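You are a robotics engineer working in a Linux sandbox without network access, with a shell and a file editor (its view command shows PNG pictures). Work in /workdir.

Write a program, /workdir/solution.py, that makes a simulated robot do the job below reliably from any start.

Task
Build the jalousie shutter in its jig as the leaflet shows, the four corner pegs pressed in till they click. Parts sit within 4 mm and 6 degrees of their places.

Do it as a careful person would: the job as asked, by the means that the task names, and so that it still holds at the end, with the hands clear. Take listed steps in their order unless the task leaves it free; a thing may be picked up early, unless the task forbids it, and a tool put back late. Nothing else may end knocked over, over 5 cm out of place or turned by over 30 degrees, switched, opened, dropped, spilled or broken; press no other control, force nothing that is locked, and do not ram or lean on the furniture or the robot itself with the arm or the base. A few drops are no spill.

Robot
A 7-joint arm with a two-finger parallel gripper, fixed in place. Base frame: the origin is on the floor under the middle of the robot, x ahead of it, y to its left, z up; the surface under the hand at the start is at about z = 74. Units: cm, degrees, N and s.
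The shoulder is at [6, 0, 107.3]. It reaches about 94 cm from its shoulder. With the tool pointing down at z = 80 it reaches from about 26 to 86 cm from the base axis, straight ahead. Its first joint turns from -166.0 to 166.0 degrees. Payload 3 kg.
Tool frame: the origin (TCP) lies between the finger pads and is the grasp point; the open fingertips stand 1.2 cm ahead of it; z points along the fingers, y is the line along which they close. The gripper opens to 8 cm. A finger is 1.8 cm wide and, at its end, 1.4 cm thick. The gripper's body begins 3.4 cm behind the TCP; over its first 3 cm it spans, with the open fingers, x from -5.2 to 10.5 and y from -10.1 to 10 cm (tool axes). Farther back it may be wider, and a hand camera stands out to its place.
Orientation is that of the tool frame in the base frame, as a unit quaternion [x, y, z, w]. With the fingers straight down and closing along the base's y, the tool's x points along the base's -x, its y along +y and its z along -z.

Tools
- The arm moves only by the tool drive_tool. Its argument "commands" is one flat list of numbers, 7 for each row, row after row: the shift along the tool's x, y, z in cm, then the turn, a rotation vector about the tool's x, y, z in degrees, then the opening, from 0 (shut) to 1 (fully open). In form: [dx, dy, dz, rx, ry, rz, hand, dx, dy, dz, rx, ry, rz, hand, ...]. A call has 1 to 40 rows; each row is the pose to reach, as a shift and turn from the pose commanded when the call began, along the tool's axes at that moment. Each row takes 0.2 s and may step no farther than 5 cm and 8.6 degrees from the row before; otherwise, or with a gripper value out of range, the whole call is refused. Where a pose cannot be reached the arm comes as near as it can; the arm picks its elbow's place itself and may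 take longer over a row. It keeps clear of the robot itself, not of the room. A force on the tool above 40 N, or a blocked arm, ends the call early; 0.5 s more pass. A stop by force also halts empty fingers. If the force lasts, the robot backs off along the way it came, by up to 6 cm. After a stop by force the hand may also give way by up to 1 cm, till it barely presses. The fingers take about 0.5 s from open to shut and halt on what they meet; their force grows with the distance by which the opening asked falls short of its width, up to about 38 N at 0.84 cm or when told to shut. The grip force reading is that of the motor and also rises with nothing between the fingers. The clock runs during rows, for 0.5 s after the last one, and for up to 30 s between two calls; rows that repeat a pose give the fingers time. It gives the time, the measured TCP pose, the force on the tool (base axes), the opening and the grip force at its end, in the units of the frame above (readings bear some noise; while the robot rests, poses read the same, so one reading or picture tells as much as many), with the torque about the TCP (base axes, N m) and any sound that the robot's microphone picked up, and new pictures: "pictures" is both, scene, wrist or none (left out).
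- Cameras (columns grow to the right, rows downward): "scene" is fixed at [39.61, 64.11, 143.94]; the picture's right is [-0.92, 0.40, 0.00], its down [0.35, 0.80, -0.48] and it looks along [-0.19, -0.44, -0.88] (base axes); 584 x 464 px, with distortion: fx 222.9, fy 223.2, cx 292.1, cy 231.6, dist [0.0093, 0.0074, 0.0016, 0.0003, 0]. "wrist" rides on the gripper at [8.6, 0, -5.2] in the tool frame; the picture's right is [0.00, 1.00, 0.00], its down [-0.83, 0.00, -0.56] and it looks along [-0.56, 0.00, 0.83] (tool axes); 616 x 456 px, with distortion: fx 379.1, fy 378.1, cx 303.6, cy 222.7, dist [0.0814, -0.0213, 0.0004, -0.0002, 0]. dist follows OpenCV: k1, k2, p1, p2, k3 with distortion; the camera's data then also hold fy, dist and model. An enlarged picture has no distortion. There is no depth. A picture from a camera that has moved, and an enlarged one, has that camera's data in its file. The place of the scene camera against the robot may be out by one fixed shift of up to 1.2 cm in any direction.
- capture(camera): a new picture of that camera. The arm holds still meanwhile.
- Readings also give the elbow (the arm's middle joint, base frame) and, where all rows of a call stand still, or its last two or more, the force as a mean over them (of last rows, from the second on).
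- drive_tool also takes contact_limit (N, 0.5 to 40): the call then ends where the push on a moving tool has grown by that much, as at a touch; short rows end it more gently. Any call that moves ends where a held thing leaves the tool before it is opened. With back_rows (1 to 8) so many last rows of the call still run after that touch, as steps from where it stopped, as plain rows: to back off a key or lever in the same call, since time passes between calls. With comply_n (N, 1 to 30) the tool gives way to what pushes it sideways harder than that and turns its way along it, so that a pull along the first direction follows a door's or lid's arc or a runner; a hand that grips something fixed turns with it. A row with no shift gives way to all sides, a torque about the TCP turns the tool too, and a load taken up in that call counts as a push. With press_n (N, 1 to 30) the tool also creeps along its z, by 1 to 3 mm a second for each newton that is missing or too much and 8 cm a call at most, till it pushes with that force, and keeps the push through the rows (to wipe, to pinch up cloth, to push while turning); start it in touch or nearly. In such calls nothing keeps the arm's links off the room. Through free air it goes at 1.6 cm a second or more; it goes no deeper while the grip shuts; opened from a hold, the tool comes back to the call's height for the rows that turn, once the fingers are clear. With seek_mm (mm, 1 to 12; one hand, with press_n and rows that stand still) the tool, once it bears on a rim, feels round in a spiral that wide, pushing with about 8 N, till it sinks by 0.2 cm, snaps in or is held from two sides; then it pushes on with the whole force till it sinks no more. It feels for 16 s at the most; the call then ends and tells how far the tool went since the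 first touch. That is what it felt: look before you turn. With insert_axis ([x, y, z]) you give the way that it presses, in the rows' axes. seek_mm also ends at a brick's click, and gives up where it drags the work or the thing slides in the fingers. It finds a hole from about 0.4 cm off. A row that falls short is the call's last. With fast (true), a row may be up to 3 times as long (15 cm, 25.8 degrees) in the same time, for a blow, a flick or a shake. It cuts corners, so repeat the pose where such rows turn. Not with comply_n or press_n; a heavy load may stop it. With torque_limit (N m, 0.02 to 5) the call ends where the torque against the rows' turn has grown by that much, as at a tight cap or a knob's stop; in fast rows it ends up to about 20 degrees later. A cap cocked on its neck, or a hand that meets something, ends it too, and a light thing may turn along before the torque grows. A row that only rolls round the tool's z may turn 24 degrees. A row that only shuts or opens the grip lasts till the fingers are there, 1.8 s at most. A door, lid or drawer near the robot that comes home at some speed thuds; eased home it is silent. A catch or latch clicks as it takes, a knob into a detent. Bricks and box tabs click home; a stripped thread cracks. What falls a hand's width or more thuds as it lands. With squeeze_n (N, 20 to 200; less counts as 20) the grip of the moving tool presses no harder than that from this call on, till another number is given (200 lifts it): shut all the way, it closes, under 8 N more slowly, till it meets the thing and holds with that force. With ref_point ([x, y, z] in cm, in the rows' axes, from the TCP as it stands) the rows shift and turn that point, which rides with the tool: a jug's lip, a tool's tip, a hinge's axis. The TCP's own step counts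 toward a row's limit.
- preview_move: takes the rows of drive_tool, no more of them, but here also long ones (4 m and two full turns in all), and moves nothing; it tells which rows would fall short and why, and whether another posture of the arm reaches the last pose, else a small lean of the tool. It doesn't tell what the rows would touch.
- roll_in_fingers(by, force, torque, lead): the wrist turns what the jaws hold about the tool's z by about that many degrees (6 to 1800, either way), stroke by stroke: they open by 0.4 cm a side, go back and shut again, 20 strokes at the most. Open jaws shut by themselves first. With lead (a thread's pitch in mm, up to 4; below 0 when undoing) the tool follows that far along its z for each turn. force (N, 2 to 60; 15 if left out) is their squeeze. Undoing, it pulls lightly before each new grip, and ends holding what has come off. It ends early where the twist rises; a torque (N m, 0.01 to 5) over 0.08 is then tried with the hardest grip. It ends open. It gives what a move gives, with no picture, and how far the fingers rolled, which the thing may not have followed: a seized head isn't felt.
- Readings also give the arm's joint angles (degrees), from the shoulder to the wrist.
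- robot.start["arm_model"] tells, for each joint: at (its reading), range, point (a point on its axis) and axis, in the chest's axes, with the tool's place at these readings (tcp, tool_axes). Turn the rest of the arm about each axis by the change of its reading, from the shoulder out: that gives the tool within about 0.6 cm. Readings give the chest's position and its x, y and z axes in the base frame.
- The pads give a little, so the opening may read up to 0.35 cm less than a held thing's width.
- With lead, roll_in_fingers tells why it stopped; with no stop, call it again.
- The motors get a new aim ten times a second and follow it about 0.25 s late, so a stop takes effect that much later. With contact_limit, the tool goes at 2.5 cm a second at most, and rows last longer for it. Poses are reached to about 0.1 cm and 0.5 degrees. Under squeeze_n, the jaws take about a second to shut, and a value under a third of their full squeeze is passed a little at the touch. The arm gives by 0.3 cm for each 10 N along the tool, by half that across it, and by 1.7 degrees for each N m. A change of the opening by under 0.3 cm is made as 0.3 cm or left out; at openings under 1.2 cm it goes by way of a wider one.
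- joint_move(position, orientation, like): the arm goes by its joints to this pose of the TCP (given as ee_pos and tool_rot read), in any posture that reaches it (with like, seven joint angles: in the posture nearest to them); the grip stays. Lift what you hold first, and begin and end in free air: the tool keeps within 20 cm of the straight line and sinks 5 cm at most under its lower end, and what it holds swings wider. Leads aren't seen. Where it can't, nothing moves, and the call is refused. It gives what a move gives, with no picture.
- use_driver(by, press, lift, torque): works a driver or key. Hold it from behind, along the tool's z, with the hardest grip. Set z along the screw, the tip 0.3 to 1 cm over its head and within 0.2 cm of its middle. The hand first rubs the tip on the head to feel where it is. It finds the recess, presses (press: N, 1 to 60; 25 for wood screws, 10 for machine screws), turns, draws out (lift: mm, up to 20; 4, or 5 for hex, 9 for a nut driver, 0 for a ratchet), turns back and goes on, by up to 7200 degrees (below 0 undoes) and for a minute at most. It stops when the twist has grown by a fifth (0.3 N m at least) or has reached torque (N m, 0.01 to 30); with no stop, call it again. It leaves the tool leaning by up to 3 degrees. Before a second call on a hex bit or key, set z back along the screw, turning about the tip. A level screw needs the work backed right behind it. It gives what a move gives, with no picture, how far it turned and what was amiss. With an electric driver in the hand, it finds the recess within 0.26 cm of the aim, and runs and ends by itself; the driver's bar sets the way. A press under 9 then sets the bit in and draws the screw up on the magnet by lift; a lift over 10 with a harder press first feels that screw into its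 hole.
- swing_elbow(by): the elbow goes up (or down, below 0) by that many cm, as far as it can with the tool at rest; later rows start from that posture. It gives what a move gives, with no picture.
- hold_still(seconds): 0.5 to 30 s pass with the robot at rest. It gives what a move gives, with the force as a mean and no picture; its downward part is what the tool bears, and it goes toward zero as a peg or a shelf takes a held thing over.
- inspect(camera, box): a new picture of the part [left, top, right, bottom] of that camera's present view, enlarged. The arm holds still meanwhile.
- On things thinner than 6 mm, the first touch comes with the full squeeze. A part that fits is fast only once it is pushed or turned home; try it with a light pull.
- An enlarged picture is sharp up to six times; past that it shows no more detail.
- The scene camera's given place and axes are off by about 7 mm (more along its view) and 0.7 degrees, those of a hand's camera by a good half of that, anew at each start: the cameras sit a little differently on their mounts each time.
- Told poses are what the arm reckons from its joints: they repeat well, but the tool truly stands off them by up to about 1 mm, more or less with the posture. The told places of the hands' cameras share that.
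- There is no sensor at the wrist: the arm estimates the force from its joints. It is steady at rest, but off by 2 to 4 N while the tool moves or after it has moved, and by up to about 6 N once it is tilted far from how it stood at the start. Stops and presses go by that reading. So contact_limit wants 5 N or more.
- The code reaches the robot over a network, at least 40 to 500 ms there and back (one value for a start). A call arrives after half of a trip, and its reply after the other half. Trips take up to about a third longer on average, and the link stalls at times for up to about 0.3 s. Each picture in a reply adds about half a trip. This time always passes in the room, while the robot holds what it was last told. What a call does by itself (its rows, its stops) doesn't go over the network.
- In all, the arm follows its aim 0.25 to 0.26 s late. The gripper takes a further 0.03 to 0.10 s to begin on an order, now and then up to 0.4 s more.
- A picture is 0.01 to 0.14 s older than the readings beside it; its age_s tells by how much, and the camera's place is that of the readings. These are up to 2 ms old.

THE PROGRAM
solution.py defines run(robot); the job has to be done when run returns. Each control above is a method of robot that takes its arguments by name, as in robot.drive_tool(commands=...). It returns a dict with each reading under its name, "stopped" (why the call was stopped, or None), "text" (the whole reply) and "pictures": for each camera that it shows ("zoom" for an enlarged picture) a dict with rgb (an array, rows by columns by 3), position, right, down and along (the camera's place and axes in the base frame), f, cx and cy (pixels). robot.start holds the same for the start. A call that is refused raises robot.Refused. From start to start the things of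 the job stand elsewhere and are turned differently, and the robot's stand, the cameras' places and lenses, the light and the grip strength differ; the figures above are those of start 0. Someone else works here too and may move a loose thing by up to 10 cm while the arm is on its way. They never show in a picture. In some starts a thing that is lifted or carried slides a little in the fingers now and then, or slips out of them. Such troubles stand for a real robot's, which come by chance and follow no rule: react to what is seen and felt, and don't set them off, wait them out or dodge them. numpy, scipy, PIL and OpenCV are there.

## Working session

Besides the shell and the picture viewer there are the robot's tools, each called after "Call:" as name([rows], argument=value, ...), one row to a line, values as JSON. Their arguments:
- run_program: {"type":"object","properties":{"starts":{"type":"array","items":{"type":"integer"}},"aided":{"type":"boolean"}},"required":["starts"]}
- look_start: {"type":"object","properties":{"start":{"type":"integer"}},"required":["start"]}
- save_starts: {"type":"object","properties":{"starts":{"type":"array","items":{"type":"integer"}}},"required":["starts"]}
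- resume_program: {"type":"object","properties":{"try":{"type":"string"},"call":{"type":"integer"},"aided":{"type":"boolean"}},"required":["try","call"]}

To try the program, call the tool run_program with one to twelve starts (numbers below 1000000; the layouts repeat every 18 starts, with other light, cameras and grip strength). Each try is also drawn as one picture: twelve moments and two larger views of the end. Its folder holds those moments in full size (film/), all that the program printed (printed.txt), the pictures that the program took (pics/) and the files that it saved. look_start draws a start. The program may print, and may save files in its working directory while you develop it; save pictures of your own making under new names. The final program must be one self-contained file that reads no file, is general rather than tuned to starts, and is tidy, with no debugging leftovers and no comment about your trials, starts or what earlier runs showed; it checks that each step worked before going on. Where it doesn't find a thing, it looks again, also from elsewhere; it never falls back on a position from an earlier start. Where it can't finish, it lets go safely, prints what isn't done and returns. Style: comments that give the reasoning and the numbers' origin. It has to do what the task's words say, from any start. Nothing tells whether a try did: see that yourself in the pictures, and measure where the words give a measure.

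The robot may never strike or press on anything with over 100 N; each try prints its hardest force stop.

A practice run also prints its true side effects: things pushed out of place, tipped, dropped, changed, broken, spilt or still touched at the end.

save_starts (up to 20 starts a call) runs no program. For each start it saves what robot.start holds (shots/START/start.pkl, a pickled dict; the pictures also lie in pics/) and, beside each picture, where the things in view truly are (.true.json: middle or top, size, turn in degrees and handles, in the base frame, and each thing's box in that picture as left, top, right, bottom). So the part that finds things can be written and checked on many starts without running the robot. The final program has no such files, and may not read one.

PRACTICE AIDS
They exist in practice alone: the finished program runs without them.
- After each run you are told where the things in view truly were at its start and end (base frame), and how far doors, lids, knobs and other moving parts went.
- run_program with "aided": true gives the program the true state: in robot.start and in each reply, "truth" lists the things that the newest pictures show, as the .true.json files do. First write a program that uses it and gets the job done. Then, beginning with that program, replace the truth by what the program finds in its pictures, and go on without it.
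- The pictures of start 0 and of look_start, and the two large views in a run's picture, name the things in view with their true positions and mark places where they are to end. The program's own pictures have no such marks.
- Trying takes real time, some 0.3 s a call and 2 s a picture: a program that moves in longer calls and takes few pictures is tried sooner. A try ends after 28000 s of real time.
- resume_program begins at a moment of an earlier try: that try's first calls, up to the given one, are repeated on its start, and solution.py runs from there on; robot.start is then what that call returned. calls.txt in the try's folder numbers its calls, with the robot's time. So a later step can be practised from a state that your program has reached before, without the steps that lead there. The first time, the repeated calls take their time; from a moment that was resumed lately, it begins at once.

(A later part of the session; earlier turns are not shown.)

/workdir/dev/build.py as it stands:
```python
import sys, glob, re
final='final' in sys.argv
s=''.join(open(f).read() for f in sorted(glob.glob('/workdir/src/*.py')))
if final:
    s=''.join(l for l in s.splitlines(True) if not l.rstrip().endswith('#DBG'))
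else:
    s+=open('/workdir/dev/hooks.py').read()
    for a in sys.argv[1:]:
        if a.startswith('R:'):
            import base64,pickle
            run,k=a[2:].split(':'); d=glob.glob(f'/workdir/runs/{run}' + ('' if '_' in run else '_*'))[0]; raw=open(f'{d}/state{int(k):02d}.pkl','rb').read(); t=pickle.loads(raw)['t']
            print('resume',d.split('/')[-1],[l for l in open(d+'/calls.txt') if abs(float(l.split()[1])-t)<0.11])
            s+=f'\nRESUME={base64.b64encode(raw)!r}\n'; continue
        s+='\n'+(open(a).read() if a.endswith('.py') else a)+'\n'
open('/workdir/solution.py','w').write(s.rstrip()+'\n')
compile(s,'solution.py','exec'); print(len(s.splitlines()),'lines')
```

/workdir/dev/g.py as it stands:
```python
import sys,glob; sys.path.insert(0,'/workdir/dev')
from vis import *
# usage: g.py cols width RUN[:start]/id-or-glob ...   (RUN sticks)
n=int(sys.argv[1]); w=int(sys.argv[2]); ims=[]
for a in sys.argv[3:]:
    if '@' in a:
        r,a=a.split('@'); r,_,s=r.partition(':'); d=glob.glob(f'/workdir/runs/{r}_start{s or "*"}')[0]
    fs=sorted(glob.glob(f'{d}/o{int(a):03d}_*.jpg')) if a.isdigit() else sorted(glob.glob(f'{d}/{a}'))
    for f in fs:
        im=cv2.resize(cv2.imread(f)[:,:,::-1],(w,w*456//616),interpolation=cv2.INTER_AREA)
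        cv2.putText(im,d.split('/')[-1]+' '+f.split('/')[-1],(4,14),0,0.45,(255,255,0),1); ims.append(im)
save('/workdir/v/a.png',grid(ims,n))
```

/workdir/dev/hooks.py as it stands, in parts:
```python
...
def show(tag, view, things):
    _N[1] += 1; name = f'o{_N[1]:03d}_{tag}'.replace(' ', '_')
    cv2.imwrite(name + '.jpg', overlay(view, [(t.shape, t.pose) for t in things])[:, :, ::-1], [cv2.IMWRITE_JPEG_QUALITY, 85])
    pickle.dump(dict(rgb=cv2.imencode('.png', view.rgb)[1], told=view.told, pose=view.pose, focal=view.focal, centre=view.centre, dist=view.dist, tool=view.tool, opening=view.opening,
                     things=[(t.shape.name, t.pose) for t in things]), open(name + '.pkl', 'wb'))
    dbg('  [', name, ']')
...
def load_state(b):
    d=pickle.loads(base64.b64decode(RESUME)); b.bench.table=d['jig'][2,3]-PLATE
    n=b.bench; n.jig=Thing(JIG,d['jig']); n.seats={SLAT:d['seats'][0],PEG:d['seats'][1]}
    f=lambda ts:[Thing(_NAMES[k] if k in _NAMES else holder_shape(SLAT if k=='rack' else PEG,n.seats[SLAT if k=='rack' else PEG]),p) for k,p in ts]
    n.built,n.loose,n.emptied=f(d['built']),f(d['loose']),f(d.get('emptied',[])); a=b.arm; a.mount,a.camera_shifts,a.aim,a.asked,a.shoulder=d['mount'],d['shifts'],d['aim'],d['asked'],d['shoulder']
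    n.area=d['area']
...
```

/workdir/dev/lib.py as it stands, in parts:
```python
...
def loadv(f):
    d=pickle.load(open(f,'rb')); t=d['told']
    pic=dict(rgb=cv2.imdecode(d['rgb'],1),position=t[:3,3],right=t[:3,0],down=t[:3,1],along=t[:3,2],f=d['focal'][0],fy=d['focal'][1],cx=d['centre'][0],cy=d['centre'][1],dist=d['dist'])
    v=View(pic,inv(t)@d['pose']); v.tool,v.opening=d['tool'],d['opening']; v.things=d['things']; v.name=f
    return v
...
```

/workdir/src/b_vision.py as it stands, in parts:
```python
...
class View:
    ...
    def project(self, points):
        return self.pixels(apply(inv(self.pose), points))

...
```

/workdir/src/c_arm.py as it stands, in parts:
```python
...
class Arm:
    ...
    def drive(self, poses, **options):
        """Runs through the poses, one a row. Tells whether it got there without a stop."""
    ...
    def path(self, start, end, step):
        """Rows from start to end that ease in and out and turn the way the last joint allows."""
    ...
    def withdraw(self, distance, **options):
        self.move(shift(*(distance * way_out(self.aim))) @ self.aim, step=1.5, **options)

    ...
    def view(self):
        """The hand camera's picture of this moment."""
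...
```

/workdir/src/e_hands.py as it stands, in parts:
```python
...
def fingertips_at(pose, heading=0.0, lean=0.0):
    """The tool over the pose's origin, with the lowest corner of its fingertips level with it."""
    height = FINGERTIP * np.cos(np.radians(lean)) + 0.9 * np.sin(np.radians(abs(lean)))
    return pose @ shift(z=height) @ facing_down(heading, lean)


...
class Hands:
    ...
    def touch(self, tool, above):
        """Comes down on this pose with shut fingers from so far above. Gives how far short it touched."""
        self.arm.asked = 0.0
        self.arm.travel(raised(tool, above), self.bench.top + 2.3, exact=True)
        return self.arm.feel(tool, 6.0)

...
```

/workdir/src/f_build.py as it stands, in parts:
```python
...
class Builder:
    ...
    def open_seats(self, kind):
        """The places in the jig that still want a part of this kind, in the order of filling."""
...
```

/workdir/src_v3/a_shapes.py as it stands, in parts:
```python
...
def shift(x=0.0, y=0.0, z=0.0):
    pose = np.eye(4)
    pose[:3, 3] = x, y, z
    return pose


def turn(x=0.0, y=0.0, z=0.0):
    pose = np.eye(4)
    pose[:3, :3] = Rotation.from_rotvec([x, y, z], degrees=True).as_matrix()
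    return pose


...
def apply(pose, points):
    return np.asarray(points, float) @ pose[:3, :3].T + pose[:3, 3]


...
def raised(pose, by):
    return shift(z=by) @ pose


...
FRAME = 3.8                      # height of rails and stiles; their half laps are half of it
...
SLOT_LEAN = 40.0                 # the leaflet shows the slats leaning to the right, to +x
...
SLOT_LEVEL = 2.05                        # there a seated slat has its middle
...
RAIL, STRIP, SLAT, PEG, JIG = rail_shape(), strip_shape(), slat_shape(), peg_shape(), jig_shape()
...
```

View /workdir/v/a.png

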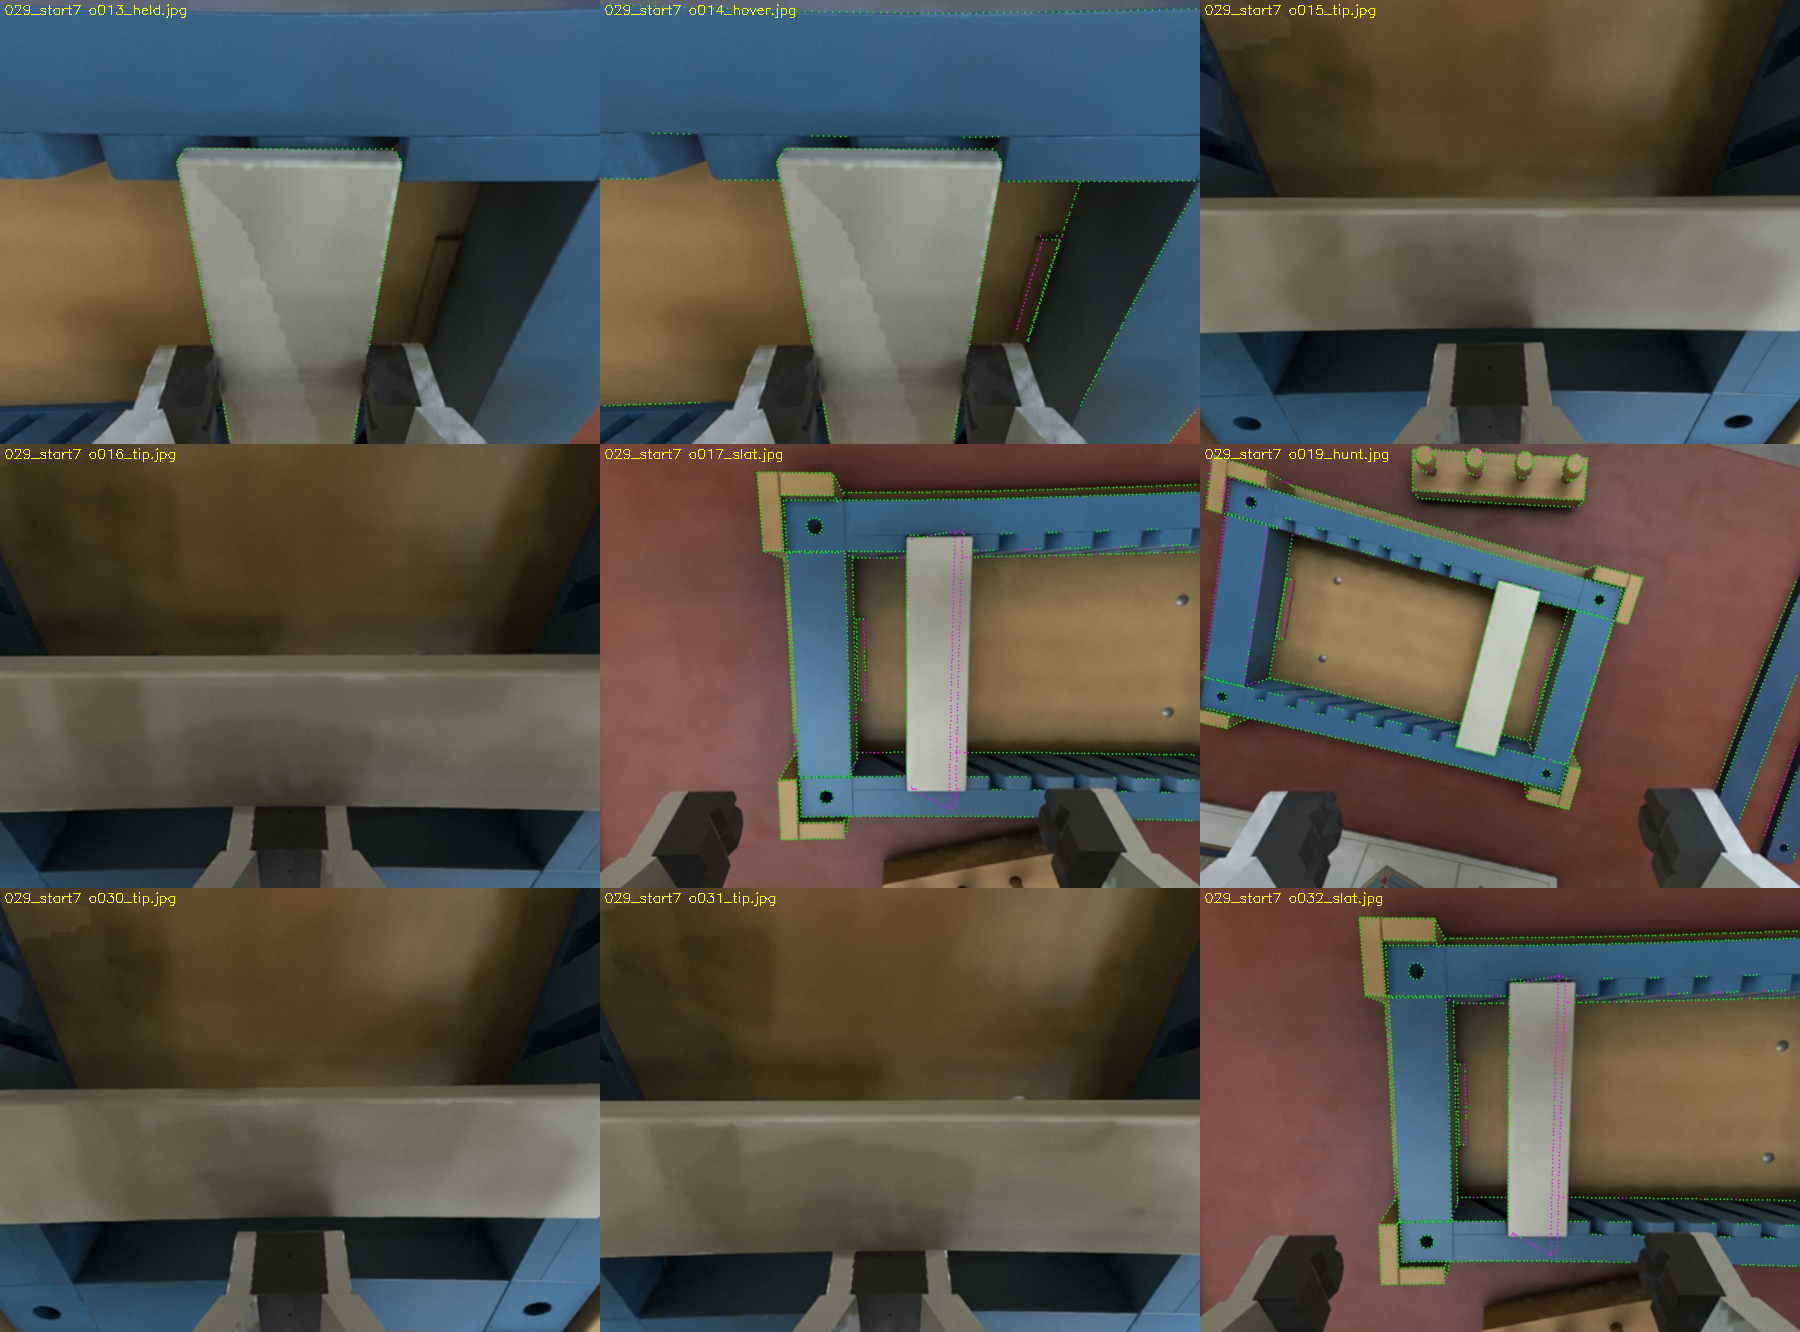

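```bash
cd /workdir && cat src/a_shapes.py
```

```text
"""Builds the jalousie shutter: rails, stiles, slats, cover strips, corner pegs.

Everything is found by laying wire models of the parts over the hand camera's pictures. The jig
leaves about 1 mm of play, so the camera's mount is calibrated on the jig first, and before each
placing the held part and the jig are measured in one and the same picture.

Units are cm, degrees and N. Poses are 4 x 4 matrices. The jig's frame has its origin in the middle
of the plate's top, x along the long side to the robot's right and y away from the robot. A part's
frame has its origin in the part's middle, x along it and z up.
"""
import itertools

import cv2
import numpy as np
from numpy.linalg import inv, norm
from scipy.spatial.transform import Rotation


# ---------------------------------------------------------------------------------------------
# Poses
# ---------------------------------------------------------------------------------------------

def shift(x=0.0, y=0.0, z=0.0):
    pose = np.eye(4)
    pose[:3, 3] = x, y, z
    return pose


def turn(x=0.0, y=0.0, z=0.0):
    pose = np.eye(4)
    pose[:3, :3] = Rotation.from_rotvec([x, y, z], degrees=True).as_matrix()
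    return pose


def from_six(six):
    """The pose for a shift and a rotation vector, or the poses for rows of them."""
    six = np.array(six, float)
    poses = np.tile(np.eye(4), (*six.shape[:-1], 1, 1))
    poses[..., :3, 3] = six[..., :3]
    poses[..., :3, :3] = Rotation.from_rotvec(six[..., 3:], degrees=True).as_matrix()
    return poses


def offset(origin, pose):
    """Shift and rotation vector that lead from origin to pose, along origin's axes."""
    step = inv(origin) @ pose
    return np.r_[step[:3, 3], Rotation.from_matrix(step[:3, :3]).as_rotvec(degrees=True)]


def apply(pose, points):
    return np.asarray(points, float) @ pose[:3, :3].T + pose[:3, 3]


def apply_each(poses, points):
    return points @ poses[:, :3, :3].transpose(0, 2, 1) + poses[:, None, :3, 3]


def bearing(vector):
    return np.degrees(np.arctan2(vector[1], vector[0]))


def wrap(angle, low=-180.0):
    return (angle - low) % 360 + low


def raised(pose, by):
    return shift(z=by) @ pose


def at_height(pose, z):
    return raised(pose, z - pose[2, 3])


def box_distance(points, boxes):
    """Distance of each point from the nearest of the boxes [[low, high], ...]; below 0 inside."""
    beyond = np.maximum(boxes[:, 0] - points[:, None], points[:, None] - boxes[:, 1])
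    return (norm(np.maximum(beyond, 0), axis=2) + np.minimum(beyond.max(2), 0)).min(1)


def behind(points, eye, boxes, margin):
    """Which points the boxes, grown by margin, hide from the eye."""
    ray = (eye - points)[:, None] + 1e-9
    near = (boxes[:, 0] - margin - points[:, None]) / ray
    far = (boxes[:, 1] + margin - points[:, None]) / ray
    enter, leave = np.minimum(near, far).max(2), np.maximum(near, far).min(2)
    return ((leave > np.maximum(enter, 0)) & (enter < 1)).any(1)


# ---------------------------------------------------------------------------------------------
# The kit. Its measures were taken from close pictures of the parts.
# ---------------------------------------------------------------------------------------------

PLATE = 1.0                      # thickness of the jig's plate
FRAME = 3.8                      # height of rails and stiles; their half laps are half of it
POST = 4.2                       # the corner posts stand 0.4 over the frame and hold the strips too
HOLE_X, HOLE_Y = 15.3, 8.6       # peg holes, which are also the middle lines of rails and stiles
HOLE_RADIUS = 0.45
SLOT_LEAN = 40.0                 # the leaflet shows the slats leaning to the right, to +x
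SLOT_WIDTH = 0.68
SLOTS = -10.8 + 2.7 * np.arange(9)       # x of each slot's middle line at the height SLOT_LEVEL
SLOT_LEVEL = 2.05                        # there a seated slat has its middle
SHANK, SHANK_WIDTH = 4.4, 0.8             # of a peg
RACK_PITCH, PEG_PITCH = 2.4, 4.0
SAMPLE = 0.1                     # spacing of the points on a wire model's edges
X, Y, Z = np.eye(3)


def box(x, y, z):
    return np.sort(np.array([x, y, z], float).T, axis=0)


def centred(size):
    return np.array([-np.array(size) / 2, np.array(size) / 2])


def line(start, end, normal, other=None, smooth=False):
    """Samples of an edge, as rows of point, tangent, the normals of its two faces and a flag.

    A smooth edge is a facet's border on a round thing: it only shows as the outline.
    """
    start, end = np.array(start, float), np.array(end, float)
    length = norm(end - start)
    count = max(1, round(length / SAMPLE))
    points = start + (np.arange(count)[:, None] + 0.5) / count * (end - start)
    rest = np.r_[(end - start) / length, normal, normal if other is None else other, smooth]
    return np.hstack([points, np.tile(rest, (count, 1))])


def box_edges(boxes, rounding=0.0):
    """The convex edges of the solid that the boxes make up; rounded ones seem to lie a bit inward."""
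    rows = []
    for (low, high), axis, a, b in itertools.product(boxes, range(3), (-1, 1), (-1, 1)):
        along, first, second = np.roll(np.eye(3), -axis, axis=0)
        first, second = a * first, b * second
        middle, half = (low + high) / 2, (high - low) / 2
        corner = middle + (first + second) * half
        edge = line(corner - along * half, corner + along * half, first, second)
        for side in (first - second, second - first):
            edge = edge[box_distance(edge[:, :3] + 0.01 * side, boxes) > 0]
        edge[:, :3] -= rounding * (first + second)
        rows.append(edge)
    return np.vstack(rows)


def ring(centre, radius, face, flank=None, smooth=False):
    """A level circle between two faces whose normals are given as (outward, upward)."""
    rows = []
    for angle in np.linspace(0, 2 * np.pi, round(2 * np.pi * radius / SAMPLE), endpoint=False):
        out = np.cos(angle) * X + np.sin(angle) * Y
        normals = [n[0] * out + n[1] * Z for n in (face, flank or face)]
        rows.append(np.r_[centre + radius * out, np.cross(Z, out), *normals, smooth])
    return np.array(rows)


def cylinder(radius, low, high, count=36):
    rows = []
    for angle in np.arange(count) * 2 * np.pi / count:
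        before, out, after = (np.cos(a) * X + np.sin(a) * Y
                              for a in angle + np.array([-1, 0, 1]) * np.pi / count)
        rows.append(line(radius * out + low * Z, radius * out + high * Z, before, after, True))
    return np.vstack(rows)


def holes(x, low, high):
    return np.vstack([ring(np.array([end * x, 0, z]), HOLE_RADIUS, (0, up))
                      for end in (-1, 1) for z, up in ((low, -1), (high, 1))])


class Shape:
    """A wire model: edge samples, boxes for what it hides or blocks, points that show its colour."""

    def __init__(self, name, colour, boxes, edges, core):
        self.name, self.colour = name, colour
        self.boxes, self.edges, self.core = np.array(boxes), edges, np.array(core, float)
        self.corners = np.array([corner for low, high in self.boxes for corner in itertools.product(*zip(low, high))])
        self.size = np.ptp(self.corners, axis=0)


def along_x(half, y=(0.0,), z=0.0):
    return [(x, across, z) for x in np.linspace(-half, half, 9) for across in y]


def rail_shape():
    boxes = np.array([box((-10, 10), (-1.7, 1.7), (-1.9, 0)), box((-7.15, 7.15), (-1.7, 1.7), (0, 1.9))])
    edges = np.vstack([box_edges(boxes), holes(HOLE_Y, -1.9, 0)])
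    return Shape('rail', 'blue', boxes, edges, along_x(7.0, (-1.0, 1.0), -0.5))


def stile_shape(side):
    """A stile whose slots open to side * y and lean to +x; side 0 leaves the slots out."""
    boxes = np.array([box((-17, 17), (-1.4, 1.4), (0, 1.9)), box((-13.57, 13.57), (-1.4, 1.4), (-1.9, 0))])
    edges = np.vstack([box_edges(boxes), holes(HOLE_X, 0, 1.9)])
    if side:
        # A slot is 0.9 deep. Its mouth runs from 0.75 to 2.0 past the slot's middle, and the
        # overhanging lip stands at 0.88, 0.1 under the top.
        mouth = ((edges[:, None, 0] - SLOTS > 0.7) & (edges[:, None, 0] - SLOTS < 2.05)).any(1)
        edges = edges[~(mouth & (side * edges[:, 1] > 1.3) & (edges[:, 2] > 1.8))]
        lips = [line((x + 0.88, side * 0.6, 1.8), (x + 0.88, side * 1.3, 1.8), Z) for x in SLOTS]
        backs = [line((x + 0.95, side * 0.5, 1.9), (x + 1.65, side * 0.5, 1.9), Z) for x in SLOTS]
        edges = np.vstack([edges, *lips, *backs])
    return Shape('stile', 'blue', boxes, edges, along_x(14.0, (-0.6, 0.6), 1.2))


def strip_shape():
    boxes = np.array([centred((34, 2.8, 1.0))])
    edges = np.vstack([box_edges(boxes), holes(HOLE_X, -0.5, 0.5)])
    return Shape('cover strip', 'blue', boxes, edges, along_x(14.0, (-0.6, 0.6)))


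def slat_shape():
    boxes = np.array([centred((15.8, 0.6, 3.8))])
    edges = box_edges(boxes, 0.012)
    edges[abs(edges[:, 3]) < 0.5, 12] = 1        # rounded by 1 mm, the short edges are only crisp as outlines
    return Shape('slat', 'white', boxes, edges, along_x(7.0, z=1.2))


def peg_shape():
    # The shank is 0.8 by 4.4, the head 1.6 by 1.4, chamfered to 1.2 at its top.
    boxes = [box((-0.35, 0.35), (-0.35, 0.35), (-2.9, 1.5)), box((-0.7, 0.7), (-0.7, 0.7), (1.5, 2.9))]
    edges = np.vstack([cylinder(0.8, 1.55, 2.55), cylinder(0.4, -2.5, 1.5),
                       ring(2.9 * Z, 0.6, (0, 1), (0.83, 0.55)),
                       ring(2.6 * Z, 0.8, (0.83, 0.55), (1, 0), True),
                       ring(1.5 * Z, 0.8, (1, 0), (0, -1)),
                       ring(-2.9 * Z, 0.29, (0.95, -0.3), (0, -1))])
    return Shape('peg', 'wood', boxes, edges, [(0, 0, z) for z in (-2, -1, 0, 1, 1.7, 2.1, 2.5)])


def jig_shape():
    boxes = [box((-18.4, 18.4), (-11.4, 11.4), (-PLATE, 0))]
    for end in (-1, 1):
        boxes.append(box((end * 12.9, end * 13.5), (-3, 3), (0, 0.3)))
        for side in (-1, 1):
            boxes.append(box((end * 17.1, end * 18.3), (side * 7.1, side * 11.3), (0, POST)))
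            boxes.append(box((end * 14.1, end * 17.1), (side * 10.1, side * 11.3), (0, POST)))
    boxes = np.array(boxes)
    return Shape('jig', 'wood', boxes, box_edges(boxes, 0.025), along_x(16.0, (-9.0, 0.0, 9.0)))


RAIL, STRIP, SLAT, PEG, JIG = rail_shape(), strip_shape(), slat_shape(), peg_shape(), jig_shape()
STILE, SLOTTED = stile_shape(0), {side: stile_shape(side) for side in (-1, 1)}
KIT = {RAIL: 2, STILE: 2, SLAT: 9, STRIP: 2, PEG: 4}
# The holders, with their origins on the table. Slats stand on the rack's floor, 0.8 up, between
# teeth; pegs stand 0.4 up in their block.
RACK_BOXES = np.array([box((-5.0, 5.0), (-11.1, 11.1), (0, 1.85))])
BLOCK_BOXES = np.array([box((-7.7, 7.7), (-1.7, 1.7), (0, 2.6))])
RACK_SEATS = [shift(0, RACK_PITCH * (i - 4), 0.8 + 1.9) for i in range(9)]
BLOCK_SEATS = [shift(PEG_PITCH * (i - 1.5), 0, 0.4 + 2.9) for i in range(4)]


class Thing:
    def __init__(self, shape, pose):
        self.shape, self.pose = shape, pose

    @property
    def corners(self):
        return apply(self.pose, self.shape.corners)

    def distance(self, points):
        return box_distance(apply(inv(self.pose), points), self.shape.boxes)

    def roll(self):
        """The quarter turns about its length, in degrees, by which it lies off its feet."""
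        return max((0, 90, 180, 270), key=lambda roll: (self.pose @ turn(x=roll))[2, 2])

    def section(self):
        """Its width and height as it lies."""
        return self.shape.size[[2, 1]] if self.roll() % 180 else self.shape.size[1:]


def holder_shape(part, seats):
    """A holder with parts in these seats. The rack shows by its slats, the block by itself too."""
    name, boxes = ('rack', RACK_BOXES) if part is SLAT else ('block', BLOCK_BOXES)
    if not seats:
        return Shape(name, 'wood', boxes, box_edges(boxes), [])
    edges = np.vstack([part.edges + np.r_[seat[:3, 3], np.zeros(10)] for seat in seats])
    solids = np.vstack([boxes] + [part.boxes + seat[:3, 3] for seat in seats])
    if part is SLAT:
        edges, core = edges[edges[:, 2] > 3.0], np.vstack([apply(s, part.core[::2]) for s in seats])
    else:
        edges, core = np.vstack([edges[edges[:, 2] > 2.7], box_edges(boxes)]), along_x(6.8, (-0.8, 0.8), 2)
    return Shape(name, part.colour, solids, edges, core)
```

```bash
cd /workdir && cat dev/lib.py | head -40; cat dev/x1.py | head -50
```

```text
import sys, glob, json, pickle, time
sys.path.insert(0,'/workdir/dev')
from vis import load, save, grid
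exec(''.join(open(f).read() for f in sorted(glob.glob('/workdir/src/*.py'))),globals())
np.set_printoptions(precision=2,suppress=True,linewidth=160)
def overlay(view,items,s=1.5,others=()):
    im=cv2.resize(view.rgb,None,fx=s,fy=s,interpolation=cv2.INTER_CUBIC)
    for shape,pose in items:
        e=view.visible(shape,pose,others)
        if not len(e): continue
        _,_,m,f,sc=view.match(e,pose,0.03); good=f&(abs(m)<0.9+0.03*sc)
        for u,g in zip(view.project(apply(pose,e[:,:3]))[0],good):
            u=(u+0.5)*s-0.5; cv2.circle(im,(int(round(u[0])),int(round(u[1]))),1,(0,255,0) if g else (255,0,255),-1)
    return im
def xyy(p): return np.r_[p[:3,3],bearing(p[:3,0])]
def loadv(f):
    d=pickle.load(open(f,'rb')); t=d['told']
    pic=dict(rgb=cv2.imdecode(d['rgb'],1),position=t[:3,3],right=t[:3,0],down=t[:3,1],along=t[:3,2],f=d['focal'][0],fy=d['focal'][1],cx=d['centre'][0],cy=d['centre'][1],dist=d['dist'])
    v=View(pic,inv(t)@d['pose']); v.tool,v.opening=d['tool'],d['opening']; v.things=d['things']; v.name=f
    return v
def dbg(*a,**k): print(*a)
def show(*a): pass
def run(robot):
    b=Builder(robot); load_state(b); arm=b.arm; arm.aim=arm.pose; arm.asked=0.0; jig=b.bench.jig.pose
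    site=jig@shift(22,-18,-1)@turn(z=90); h,w=2.8,3.8; d=0.5
    def at(a,down=0,head=90):
        a=np.radians(a); r=h-down
        return fingertips_at(site@shift(r*np.sin(a)-d*np.cos(a)+1.4,0,r*np.cos(a)+d*np.sin(a)),head)
    head=min((90,-90),key=lambda k:abs(arm.twist(at(0,0,k))+30))
    arm.move(raised(at(0,0,head),2),exact=True,picture=True); show('x',arm.view(),[])
    print(arm.feel(at(0,0.3,head),6))
    R=site[:3,:3]
    for a in (0,5,10,15,20,27,35,45,55,65):
        arm.drive([at(a,0.27*min(1,max(0,(45-a)/25)),head)]*3,pictures='wrist')
        print(a,(inv(site)@arm.pose)[:3,3],np.array(arm.reply['force'])@R); show('x',arm.view(),[])
```

```bash
cd /workdir && grep -n "" runs/029_start7/calls.txt | sed -n 72,84p | cut -c1-120; cat > /tmp/t.py <<'E'
import sys; sys.path.insert(0,'/workdir/dev')
from lib import *
for n in ('015','016','030','031'):
    v=loadv(glob.glob(f'/workdir/runs/029_start7/o{n}_tip.pkl')[0])
    # slat edges along the centre column, in tool coords at slat-top height
    col=v.rgb[:,200].astype(int).sum(1); g=np.abs(np.diff(col)); rows=[i for i in range(2,450) if g[i]>25 and g[i]==g[i-2:i+3].max()]
    print(n,rows,v.tool[:3,3])
    for r in rows:
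        xs=np.linspace(-6,8,1401); z=v.tool[2,3]-79.4
        P=apply(v.tool,np.c_[xs,np.full_like(xs,-2.6),np.full_like(xs,z)]); uv=v.project(P)[0]
        print('  row',r,'x',xs[np.argmin(abs(uv[:,1]-r-.5))].round(2))
    print(v.project(apply(v.tool,[(0.9,0,1.2),(0.9,1.4,1.2)]))[0])
E
python3 /tmp/t.py
```

```text
72:72 239.5 s drive_tool
73:73 241.9 s drive_tool
74:74 243.5 s drive_tool
75:75 243.5 s capture
76:76 244.7 s drive_tool
77:77 246.0 s drive_tool
78:78 251.4 s drive_tool
79:79 252.9 s drive_tool
80:80 253.0 s capture
81:81 255.6 s drive_tool
82:82 255.7 s capture
83:83 257.2 s drive_tool
84:84 261.9 s drive_tool
015 [202, 214, 219, 337, 402] [33.63 62.61 80.98]
  row 202 x 4.64
  row 214 x 4.35
  row 219 x 4.22
  row 337 x 0.47
  row 402 x -2.53
[[297.6  337.12]
 [353.61 336.95]]
016 [217, 372, 435] [33.11 63.06 79.58]
  row 217 x 5.21
  row 372 x 1.03
  row 435 x -1.64
[[297.6  337.12]
 [353.61 336.95]]
030 [205, 339, 402] [33.67 62.55 80.99]
  row 205 x 4.56
  row 339 x 0.37
  row 402 x -2.56
[[297.6  337.12]
 [353.61 336.95]]
031 [218, 234, 239, 373, 436] [33.12 63.02 79.58]
  row 218 x 5.18
  row 234 x 4.86
  row 239 x 4.75
  row 373 x 0.99
  row 436 x -1.7
[[297.6  337.12]
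 [353.61 336.95]]
```

```bash
cd /workdir && cat > dev/x2.py <<'E'
def run(robot):
    b=Builder(robot); load_state(b); arm=b.arm; hands=b.hands; arm.aim=arm.pose; arm.asked=0.0; jig=b.bench.jig.pose
    b.bench.loose=[t for t in b.bench.loose if t.shape is not SLAT]
    seat=b.open_seats(SLAT)[0]
    brink = seat @ turn(z=-90) @ turn(y=-SLOT_LEAN) @ shift(1.91, 0, FRAME - SLOT_LEVEL)
    def at(a,along=0,deep=0): return fingertips_at(jig@brink@shift(*(turn(y=-a)[:3,:3]@(-0.35-along,0,0.6-deep)-0.6*X)),180)
    print(hands.touch(raised(at(0),0.3),1.5)); show('x',arm.view(),[])
    R=(jig@brink)[:3,:3]
    for a,al,d in ((0,0,0),(15,0,0),(30,0,0),(40,0,0),(50,0,0),(50,0,0.15),(50,0.3,0.15),(50,0.6,0.15),(50,0.9,0.15),(50,1.2,0.15),(50,1.2,-0.2)):
        arm.drive([at(a,al,d)]*3,pictures='wrist')
        print(a,al,d,(inv(jig@brink)@arm.pose)[:3,3],np.array(arm.reply['force'])@R); show('x',arm.view(),[])
    arm.withdraw(3,picture=True); show('x',arm.view(),[])
E
python3 dev/build.py R:029_start7:1 dev/x2.py
```

```text
resume 029_start7 ['66 217.8 s drive_tool\n']
1867 lines
```

Call:
resume_program(try="029_start7", call=77)

```text
start 7: the program ran to its end; ended at 269 s after 15 calls; force stops 0; side effects: none; picture: runs/030_start7/film.png
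truly, at the start (base frame, cm): short blue rail middle [48.9, 22.9, 75.9], turned 43.0 degrees; slotted blue stile middle [24.6, 69.3, 75.9], turned 40.0 degrees; dark blue cover strip middle [14.3, 79.1, 74.5], turned 45.0 degrees; short blue rail middle [60.9, 24.8, 75.9], turned 50.0 degrees; slotted blue stile middle [15.7, 73.1, 75.9], turned 47.0 degrees; dark blue cover strip middle [8.5, 82.0, 74.5], turned 47.0 degrees; white slat middle [64.8, 44.6, 76.7], turned -58.0 degrees; white slat middle [66.0, 42.6, 76.7], turned -58.0 degrees; white slat middle [67.3, 40.5, 76.7], turned -58.0 degrees; white slat middle [68.6, 38.5, 76.7], turned -58.0 degrees; white slat middle [69.9, 36.5, 76.7], turned -58.0 degrees; white slat middle [71.1, 34.4, 76.7], turned -58.0 degrees; white slat middle [72.4, 32.4, 76.7], turned -58.0 degrees; white slat middle [73.7, 30.4, 76.7], turned -58.0 degrees; white slat middle [75.0, 28.3, 76.7], turned -58.0 degrees; corner peg middle [21.3, 49.3, 77.3], turned -33.0 degrees
truly, at the end (base frame, cm): short blue rail middle [30.1, 66.0, 76.8], turned -45.0 degrees; slotted blue stile middle [34.9, 49.0, 76.8], turned -45.0 degrees; dark blue cover strip middle [14.3, 79.1, 74.5], turned 45.0 degrees; short blue rail middle [51.9, 44.3, 76.8], turned -45.0 degrees; slotted blue stile middle [47.1, 61.2, 76.8], turned -45.0 degrees; dark blue cover strip middle [8.5, 82.0, 74.5], turned 47.0 degrees; white slat middle [35.6, 60.5, 79.0], turned 136.0 degrees; white slat middle [66.0, 42.6, 76.7], turned -58.0 degrees; white slat middle [67.3, 40.5, 76.7], turned -58.0 degrees; white slat middle [68.6, 38.5, 76.7], turned -58.0 degrees; white slat middle [69.9, 36.5, 76.7], turned -58.0 degrees; white slat middle [71.1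, 34.4, 76.7], turned -58.0 degrees; white slat middle [72.4, 32.4, 76.7], turned -58.0 degrees; white slat middle [73.7, 30.4, 76.7], turned -58.0 degrees; white slat middle [75.0, 28.3, 76.7], turned -58.0 degrees; peg stand middle [26.3, 46.0, 75.3], turned -33.0 degrees
-0.043836664508064886
0 0 0 [-0.98  0.01  1.78] [ 0.64  0.35 -1.1 ]
15 0 0 [-1.1   0.06  1.67] [ 0.99  0.42 -0.2 ]
30 0 0 [-1.23  0.04  1.6 ] [ 0.99  0.85 -0.2 ]
40 0 0 [-1.28  0.02  1.44] [0.5  0.92 0.5 ]
50 0 0 [-1.28 -0.05  1.43] [-0.21  1.06  2.7 ]
50 0 0.15 [-1.28 -0.03  1.4 ] [-0.71 -0.14  4.5 ]
50 0.3 0.15 [-1.43  0.14  1.33] [-0.15 -0.28 10.2 ]
50 0.6 0.15 [-1.57 -0.1   0.27] [-2.55 -0.13  2.4 ]
50 0.9 0.15 [-1.58 -0.01  0.48] [ 1.98 -0.57  1.1 ]
50 1.2 0.15 [-1.89  0.05  0.28] [ 1.91 -0.22  1.7 ]
50 1.2 -0.2 [-2.24  0.06  0.55] [1.77 0.06 0.2 ]
```

```bash
cd /workdir && python3 dev/g.py 5 380 '030@o*.jpg'
```

```text
(no output)
```

View /workdir/v/a.png

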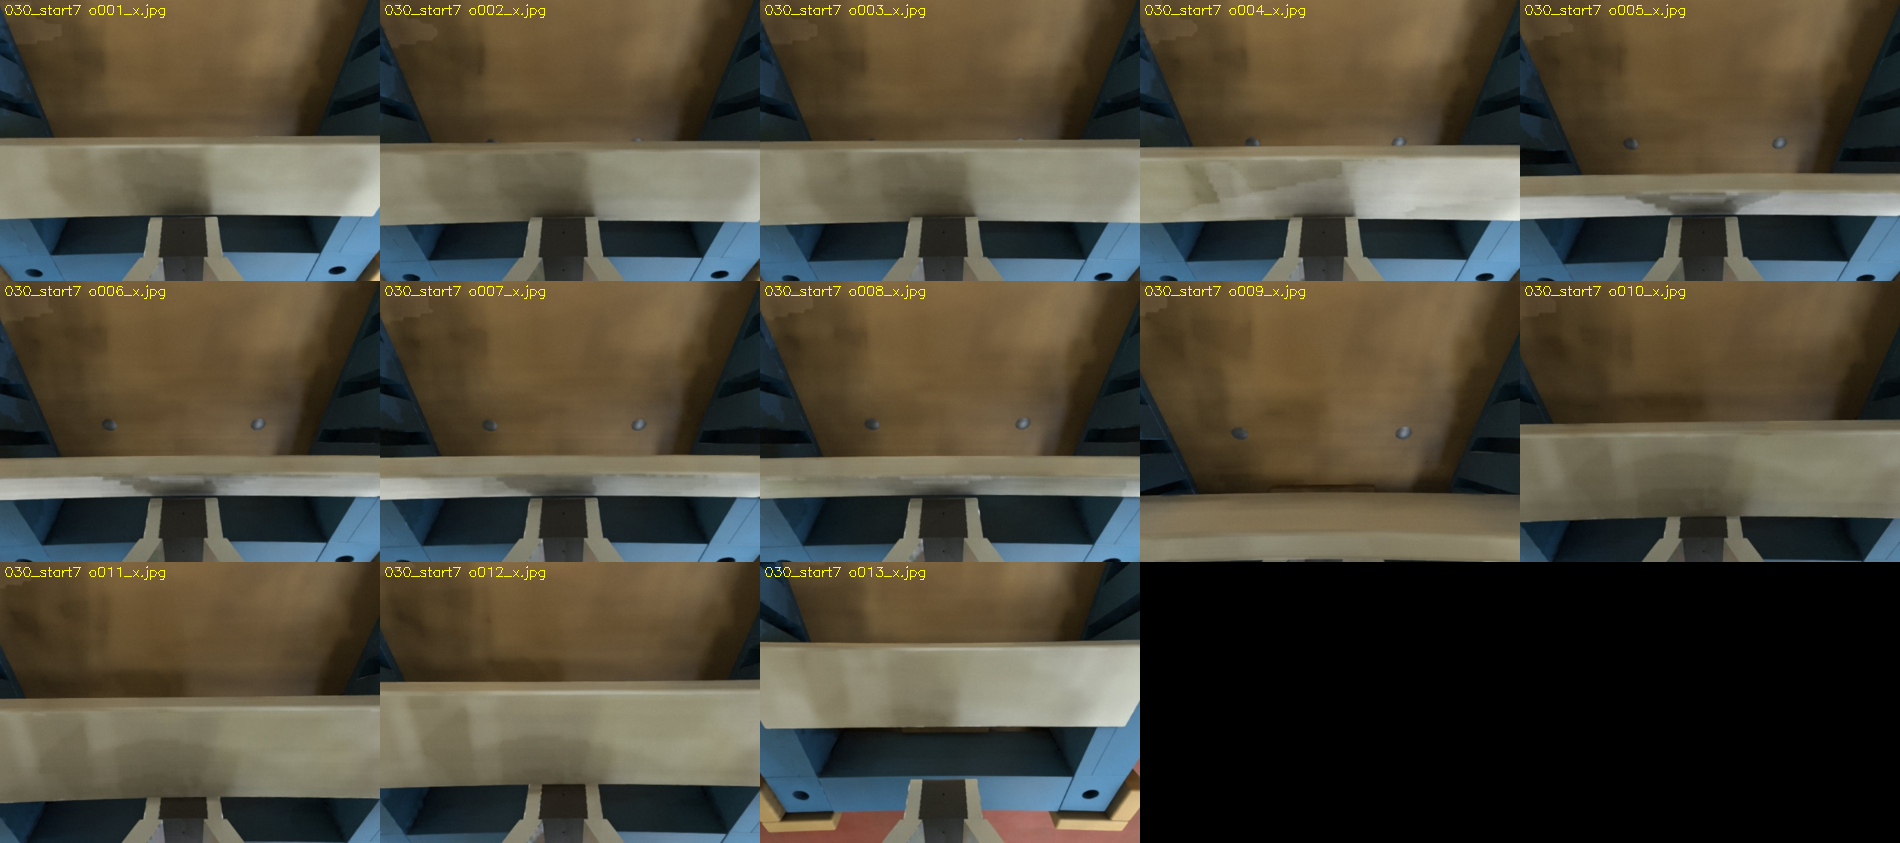

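```bash
cd /workdir && cat src/b_vision.py | sed -n 1,260p
```

```text
# ---------------------------------------------------------------------------------------------
# Vision
# ---------------------------------------------------------------------------------------------

def finger_boxes(opening):
    """Pads and the flared backs of both fingers, in the tool's frame."""
    inner = opening / 2
    return np.array([box((-0.9, 0.9), (side * (inner + a), side * (inner + b)), z)
                     for side in (-1, 1)
                     for a, b, z in ((0, 1.4, (-0.5, 1.0)), (0.7, 2.0, (-1.6, -0.5)), (1.3, 2.6, (-3.4, -1.6)))])


class View:
    """A picture with its camera's pose; tool and opening tell where the fingers were."""

    BINS = 8

    def __init__(self, picture, mount=None):
        self.rgb = np.asarray(picture['rgb'], np.uint8)
        self.told = shift(*picture['position'])
        axes = np.column_stack([picture['right'], picture['down'], picture['along']])
        self.told[:3, :3] = Rotation.from_matrix(axes).as_matrix()
        self.pose = self.told if mount is None else self.told @ mount
        self.focal = np.array([picture['f'], picture.get('fy', picture['f'])], float)
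        self.centre = np.array([picture['cx'], picture['cy']], float)
        self.dist = np.array(picture.get('dist', np.zeros(5)), float)
        self.tool, self.opening = None, 0.0
        self.smooth = cv2.GaussianBlur(self.rgb.astype(np.float32), (0, 0), 0.7)
        # The table's hue is 10 to 18 degrees, the wood's 34 to 41, the paint's 205 to 222.
        hue, saturation, value = cv2.split(cv2.cvtColor(self.smooth / 255, cv2.COLOR_RGB2HSV))
        self.colours = {'blue': (hue > 180) & (hue < 260) & (saturation > 0.12),
                        'wood': (hue > 25) & (hue < 55) & (saturation > 0.3),
                        'white': (saturation < np.where((hue > 25) & (hue < 70), 0.47, 0.3)) & (value > 0.1)}
        self.distances, self.threshold = self.edge_maps()

    def edge_maps(self, explained=()):
        """For each of 8 edge directions, every pixel's distance from the nearest such edge.

        The edges of the things given as explained are left out.
        """
        image = cv2.GaussianBlur(self.smooth, (0, 0), 0.6)
        dx, dy = cv2.Sobel(image, cv2.CV_32F, 1, 0), cv2.Sobel(image, cv2.CV_32F, 0, 1)
        channel = (dx * dx + dy * dy).argmax(2)[..., None]
        dx, dy = (np.take_along_axis(d, channel, 2)[..., 0] for d in (dx, dy))
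        grain = float(np.median(np.hypot(dx, dy)))
        low = max(10.0, 2.5 * grain)
        edges = cv2.Canny((8 * dx).astype(np.int16), (8 * dy).astype(np.int16), 8 * low, 14 * low,
                          L2gradient=True)
        for thing in explained:
            samples = self.visible(thing.shape, thing.pose, [other for other in explained if other is not thing])
            for u, v in self.project(apply(thing.pose, samples[:, :3]))[0]:
                cv2.circle(edges, (round(u), round(v)), 3, 0, -1)
        direction = (np.arctan2(dy, dx) / np.pi + 0.5) * self.BINS
        maps = []
        for k in range(self.BINS):
            alike = abs((direction - k + self.BINS / 2) % self.BINS - self.BINS / 2) < 1.0
            maps.append(cv2.distanceTransform((~(alike & (edges > 0))).astype(np.uint8), cv2.DIST_L2, 3))
        return np.array(maps), low / 4

    def pixels(self, points):
        """Pixels of points given in the camera's frame, and whether they lie in the picture."""
        depth = np.maximum(points[..., 2], 1e-3)
        x, y = np.clip(points[..., 0] / depth, -1.6, 1.6), np.clip(points[..., 1] / depth, -1.6, 1.6)
        k1, k2, p1, p2, k3 = self.dist
        r2 = x * x + y * y
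        gain = 1 + r2 * (k1 + r2 * (k2 + r2 * k3))
        u = self.centre[0] + self.focal[0] * (x * gain + 2 * p1 * x * y + p2 * (r2 + 2 * x * x))
        v = self.centre[1] + self.focal[1] * (y * gain + p1 * (r2 + 2 * y * y) + 2 * p2 * x * y)
        rows, columns = self.rgb.shape[:2]
        inside = (depth > 1) & (r2 < 2.5) & (u > 3) & (u < columns - 4) & (v > 3) & (v < rows - 4)
        return np.stack([u, v], -1), inside

    def project(self, points):
        return self.pixels(apply(inv(self.pose), points))

    def coloured(self, points, colour):
        """Which points show this colour, and which lie in the picture at all."""
        uv, inside = self.project(points)
        uv = (uv * inside[..., None] + 0.5).astype(int)
        return self.colours[colour][uv[..., 1], uv[..., 0]] & inside, inside

    def hidden(self, points, things):
        """Which points the fingers or these things hide."""
        screens = [(thing.pose, thing.shape.boxes, -0.06) for thing in things]
        if self.tool is not None:
            screens.append((self.tool, finger_boxes(self.opening), 0.08))
        hidden = np.zeros(len(points), bool)
        for pose, boxes, margin in screens:
            back = inv(pose)
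            hidden |= behind(apply(back, points), apply(back, self.pose[:3, 3]), boxes, margin)
        return hidden

    def visible(self, shape, pose, others):
        """The shape's edge samples that this view should show, about 4 pixels apart or more."""
        edges = shape.edges[facing(shape.edges, apply(inv(pose), self.pose[:3, 3])[None])[0]]
        uv, inside = self.project(apply(pose, edges[:, :3]))
        lengths = norm(self.project(apply(pose, edges[:, :3] + SAMPLE * edges[:, 3:6]))[0] - uv, axis=1)
        edges = edges[np.diff(np.floor(np.cumsum(inside * np.minimum(lengths / 4, 1)) + 0.5), prepend=0) > 0]
        return edges[~self.hidden(apply(pose, edges[:, :3]), [Thing(shape, pose), *others])]

    def agreement(self, edges, poses, slack):
        """For each pose, the share of the edge samples with a like edge within about slack cm.

        Samples outside the picture count as half a miss, so that a thing mostly in view wins.
        """
        scores = []
        for start in range(0, len(poses), 2000):
            local = (inv(self.pose) @ poses[start:start + 2000]).astype(np.float32)
            axes, origins = local[:, :3, :3].transpose(0, 2, 1), local[:, None, :3, 3]
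            points = edges[:, :3].astype(np.float32) @ axes + origins
            tangents = edges[:, 3:6].astype(np.float32) @ axes
            shown = facing(edges, -(origins @ local[:, :3, :3])[:, 0])
            uv, inside = self.pixels(points)
            uv = (uv * inside[..., None] + 0.5).astype(int)
            way = tangents[..., :2] * points[..., 2:] - points[..., :2] * tangents[..., 2:]
            bins = np.rint(np.arctan2(way[..., 1], way[..., 0]) / np.pi * self.BINS).astype(int) % self.BINS
            reach = 1.0 + slack * self.focal[0] / np.maximum(points[..., 2], 1)
            hits = np.exp(-0.5 * (self.distances[bins, uv[..., 1], uv[..., 0]] / reach) ** 2)
            scores.append((hits * (shown & inside)).sum(1) / ((shown * (0.5 + 0.5 * inside)).sum(1) + 1))
        return np.concatenate(scores)

    def match(self, edges, pose, slack):
        """Looks across each edge sample for the picture's edge, up to slack cm and 2 pixels away.

        Gives the samples in the camera's frame, the gradient of their offset from the edge, that
        offset in pixels, whether there is an edge at all, and the pixels to a cm.
        """
        local = inv(self.pose) @ pose
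        points = apply(local, edges[:, :3])
        uv = self.pixels(points)[0]
        slopes = np.stack([self.pixels(points + 1e-3 * axis)[0] - uv for axis in np.eye(3)], 2) / 1e-3
        along = np.einsum('nij,nj->ni', slopes, edges[:, 3:6] @ local[:3, :3].T)
        along /= norm(along, axis=1, keepdims=True) + 1e-9
        across = along[:, ::-1] * (1, -1)
        scale = self.focal[0] / points[:, 2]
        reach = np.minimum(2.0 + slack * scale, 30.0)
        steps = np.arange(-np.ceil(reach.max()) - 2, np.ceil(reach.max()) + 2.1, 0.5)
        profile = 0
        for aside in (-1.5, 0, 1.5):
            grid = (uv[:, None] + steps[:, None] * across[:, None] + aside * along[:, None]).astype(np.float32)
            profile += cv2.remap(self.smooth, grid[..., 0], grid[..., 1], cv2.INTER_LINEAR,
                                 borderMode=cv2.BORDER_REPLICATE) / 3
        slope = norm(profile[:, 2:] - profile[:, :-2], axis=2)
        before, here, after, steps = slope[:, :-2], slope[:, 1:-1], slope[:, 2:], steps[2:-2]
        peaks = (here >= before) & (here > after) & (here > self.threshold) & (abs(steps) <= reach[:, None])
        # The root keeps a strong edge nearby from stealing a faint one that is right on the spot.
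        merit = peaks * np.sqrt(here) * np.exp(-(steps / reach[:, None]) ** 2)
        best = np.arange(len(uv)), merit.argmax(1)
        bend = np.minimum(before[best] - 2 * here[best] + after[best], -1e-6)
        misses = steps[best[1]] + 0.25 * np.clip((before[best] - after[best]) / bend, -1, 1)
        return points, np.einsum('ni,nij->nj', across, slopes), misses, peaks[best], scale


def facing(edges, eyes):
    """For each eye (in the shape's frame), which edge samples face it. Faces seen edge-on don't count."""
    first, second = (eyes @ edges[:, k:k + 3].T - (edges[:, :3] * edges[:, k:k + 3]).sum(1) for k in (6, 9))
    return np.where(edges[:, 12] > 0, first * second < 0, np.maximum(first, second) > 0.04 * norm(eyes, axis=1)[:, None])


def thinned(edges, count):
    """About count samples. Those across the shape are kept best: few of them fix it lengthwise."""
    lengthwise = abs(edges[:, 3]) > 0.99
    return np.vstack([group[np.unique(np.linspace(0, len(group) - 1, min(len(group), count // 2)).astype(int))]
                      for group in (edges[lengthwise], edges[~lengthwise])])


def normal_equations(view, edges, pose, slack):
    """Robust least squares terms for a step of the shape's pose (first six) and the camera's."""
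    points, gradient, misses, found, scale = view.match(edges, pose, slack)
    own = gradient @ (inv(view.pose) @ pose)[:3, :3]
    jacobian = np.hstack([own, np.radians(np.cross(edges[:, :3], own)),
                          -gradient, -np.radians(np.cross(points, gradient))])
    # An edge is good to half a pixel and the model to 0.2 mm. Neighbouring samples err alike,
    # so each counts as a tenth of a measurement.
    noise = np.hypot(0.5, 0.02 * scale)
    weights = 0.1 * found / noise ** 2 / (1 + (misses / (noise + 0.4 * slack * scale)) ** 2) ** 2
    return jacobian.T @ (weights[:, None] * jacobian), jacobian.T @ (weights * misses)


def refine(views, shape, pose, spread, others=(), slacks=(0.3, 0.2, 0.1, 0.05, 0.02, 0.0), prior=None):
    """Fits the pose to the pictures' edges; spread tells how far it may be off prior, per axis."""
    prior = pose if prior is None else prior
    stiffness = 1 / np.maximum(spread, 1e-4) ** 2
    for slack in slacks:
        matrix, vector = np.diag(stiffness), stiffness * offset(pose, prior)
        for view in views:
            edges = view.visible(shape, pose, others)
            if len(edges):
                terms = normal_equations(view, edges, pose, slack)
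                matrix, vector = matrix + terms[0][:6, :6], vector + terms[1][:6]
        pose = pose @ from_six(np.linalg.solve(matrix, vector))
    return pose


def sharpness(view, shape, pose, others=(), tolerance=0.03):
    """The share of the shape's edges that the view shows within a pixel and tolerance cm."""
    edges = view.visible(shape, pose, others)
    if len(edges) < 15:
        return 0.0
    _, _, misses, found, scale = view.match(edges, pose, 0.03)
    good = found & (abs(misses) < 0.9 + tolerance * scale)
    # Edges along and across count apart, or a long part would pass anywhere along its line.
    lengthwise = abs(edges[:, 3]) > 0.99
    shares = [good[group].mean() for group in (lengthwise, ~lengthwise) if group.sum() >= 4]
    return float(np.prod(shares) ** (1 / len(shares)))


def quality(view, shape, pose, others=()):
    """How well the view bears out the shape at this pose, 0 to 1, by its edges and its colour."""
    core = apply(pose, shape.core)
    right, inside = view.coloured(core, shape.colour)
    plain = inside & ~view.hidden(core, others)
    colour = (right[plain].sum() + 1) / (plain.sum() + 1)
    return sharpness(view, shape, pose, others) * min(1.0, colour / 0.8)


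def shown(view, shape, pose, others):
    """The share of the shape that the view has in plain sight."""
    core = apply(pose, shape.core)
    return (view.project(core)[1] & ~view.hidden(core, others)).mean()


def overlaps(thing, others):
    return any(other.distance(apply(thing.pose, thing.shape.core)).min() < 0 or other.distance(thing.corners).min() < -0.4
               for other in others)


def best_nearby(view, shape, pose, ranges, slack, others=(), pivot=None):
    """Tries the pose shifted and turned over a grid; ranges holds the values for each of six axes.

    They are the pose's own axes, or those of pivot.
    """
    edges = view.visible(shape, pose, others)
    if len(edges) < 10:
        return pose
    pivot = pose if pivot is None else pivot
    steps = np.array(list(itertools.product(*ranges)), float)
    poses = pivot @ from_six(steps) @ (inv(pivot) @ pose)
    # Of equal fits the one nearest to the given pose wins.
    strain = norm(steps / (abs(steps).max(0) + 1e-9), axis=1)
    return poses[(view.agreement(thinned(edges, 200), poses, slack) - 0.02 * strain).argmax()]


def span(half, step):
    count = int(round(half / step))
    return np.arange(-count, count + 1) * step


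def level_spread(pose, flat=0.5, height=0.05, yaw=2.0):
    """Spread for a thing that rests on a level surface, along its own axes."""
    upright = abs(pose[2, :3]) > 0.7
    return np.r_[np.where(upright, height, flat), np.where(upright, yaw, 0.03)]


def search(view, shape, rest, centre, radius, step=0.4, turns=180, others=(), count=6):
    """Finds the shape within radius of centre, at any yaw; rest gives its height and attitude.

    Gives [(quality, pose)], the best first. Places are sifted by colour, then ranked by their
    edges, and the best few are fitted properly.
    """
```

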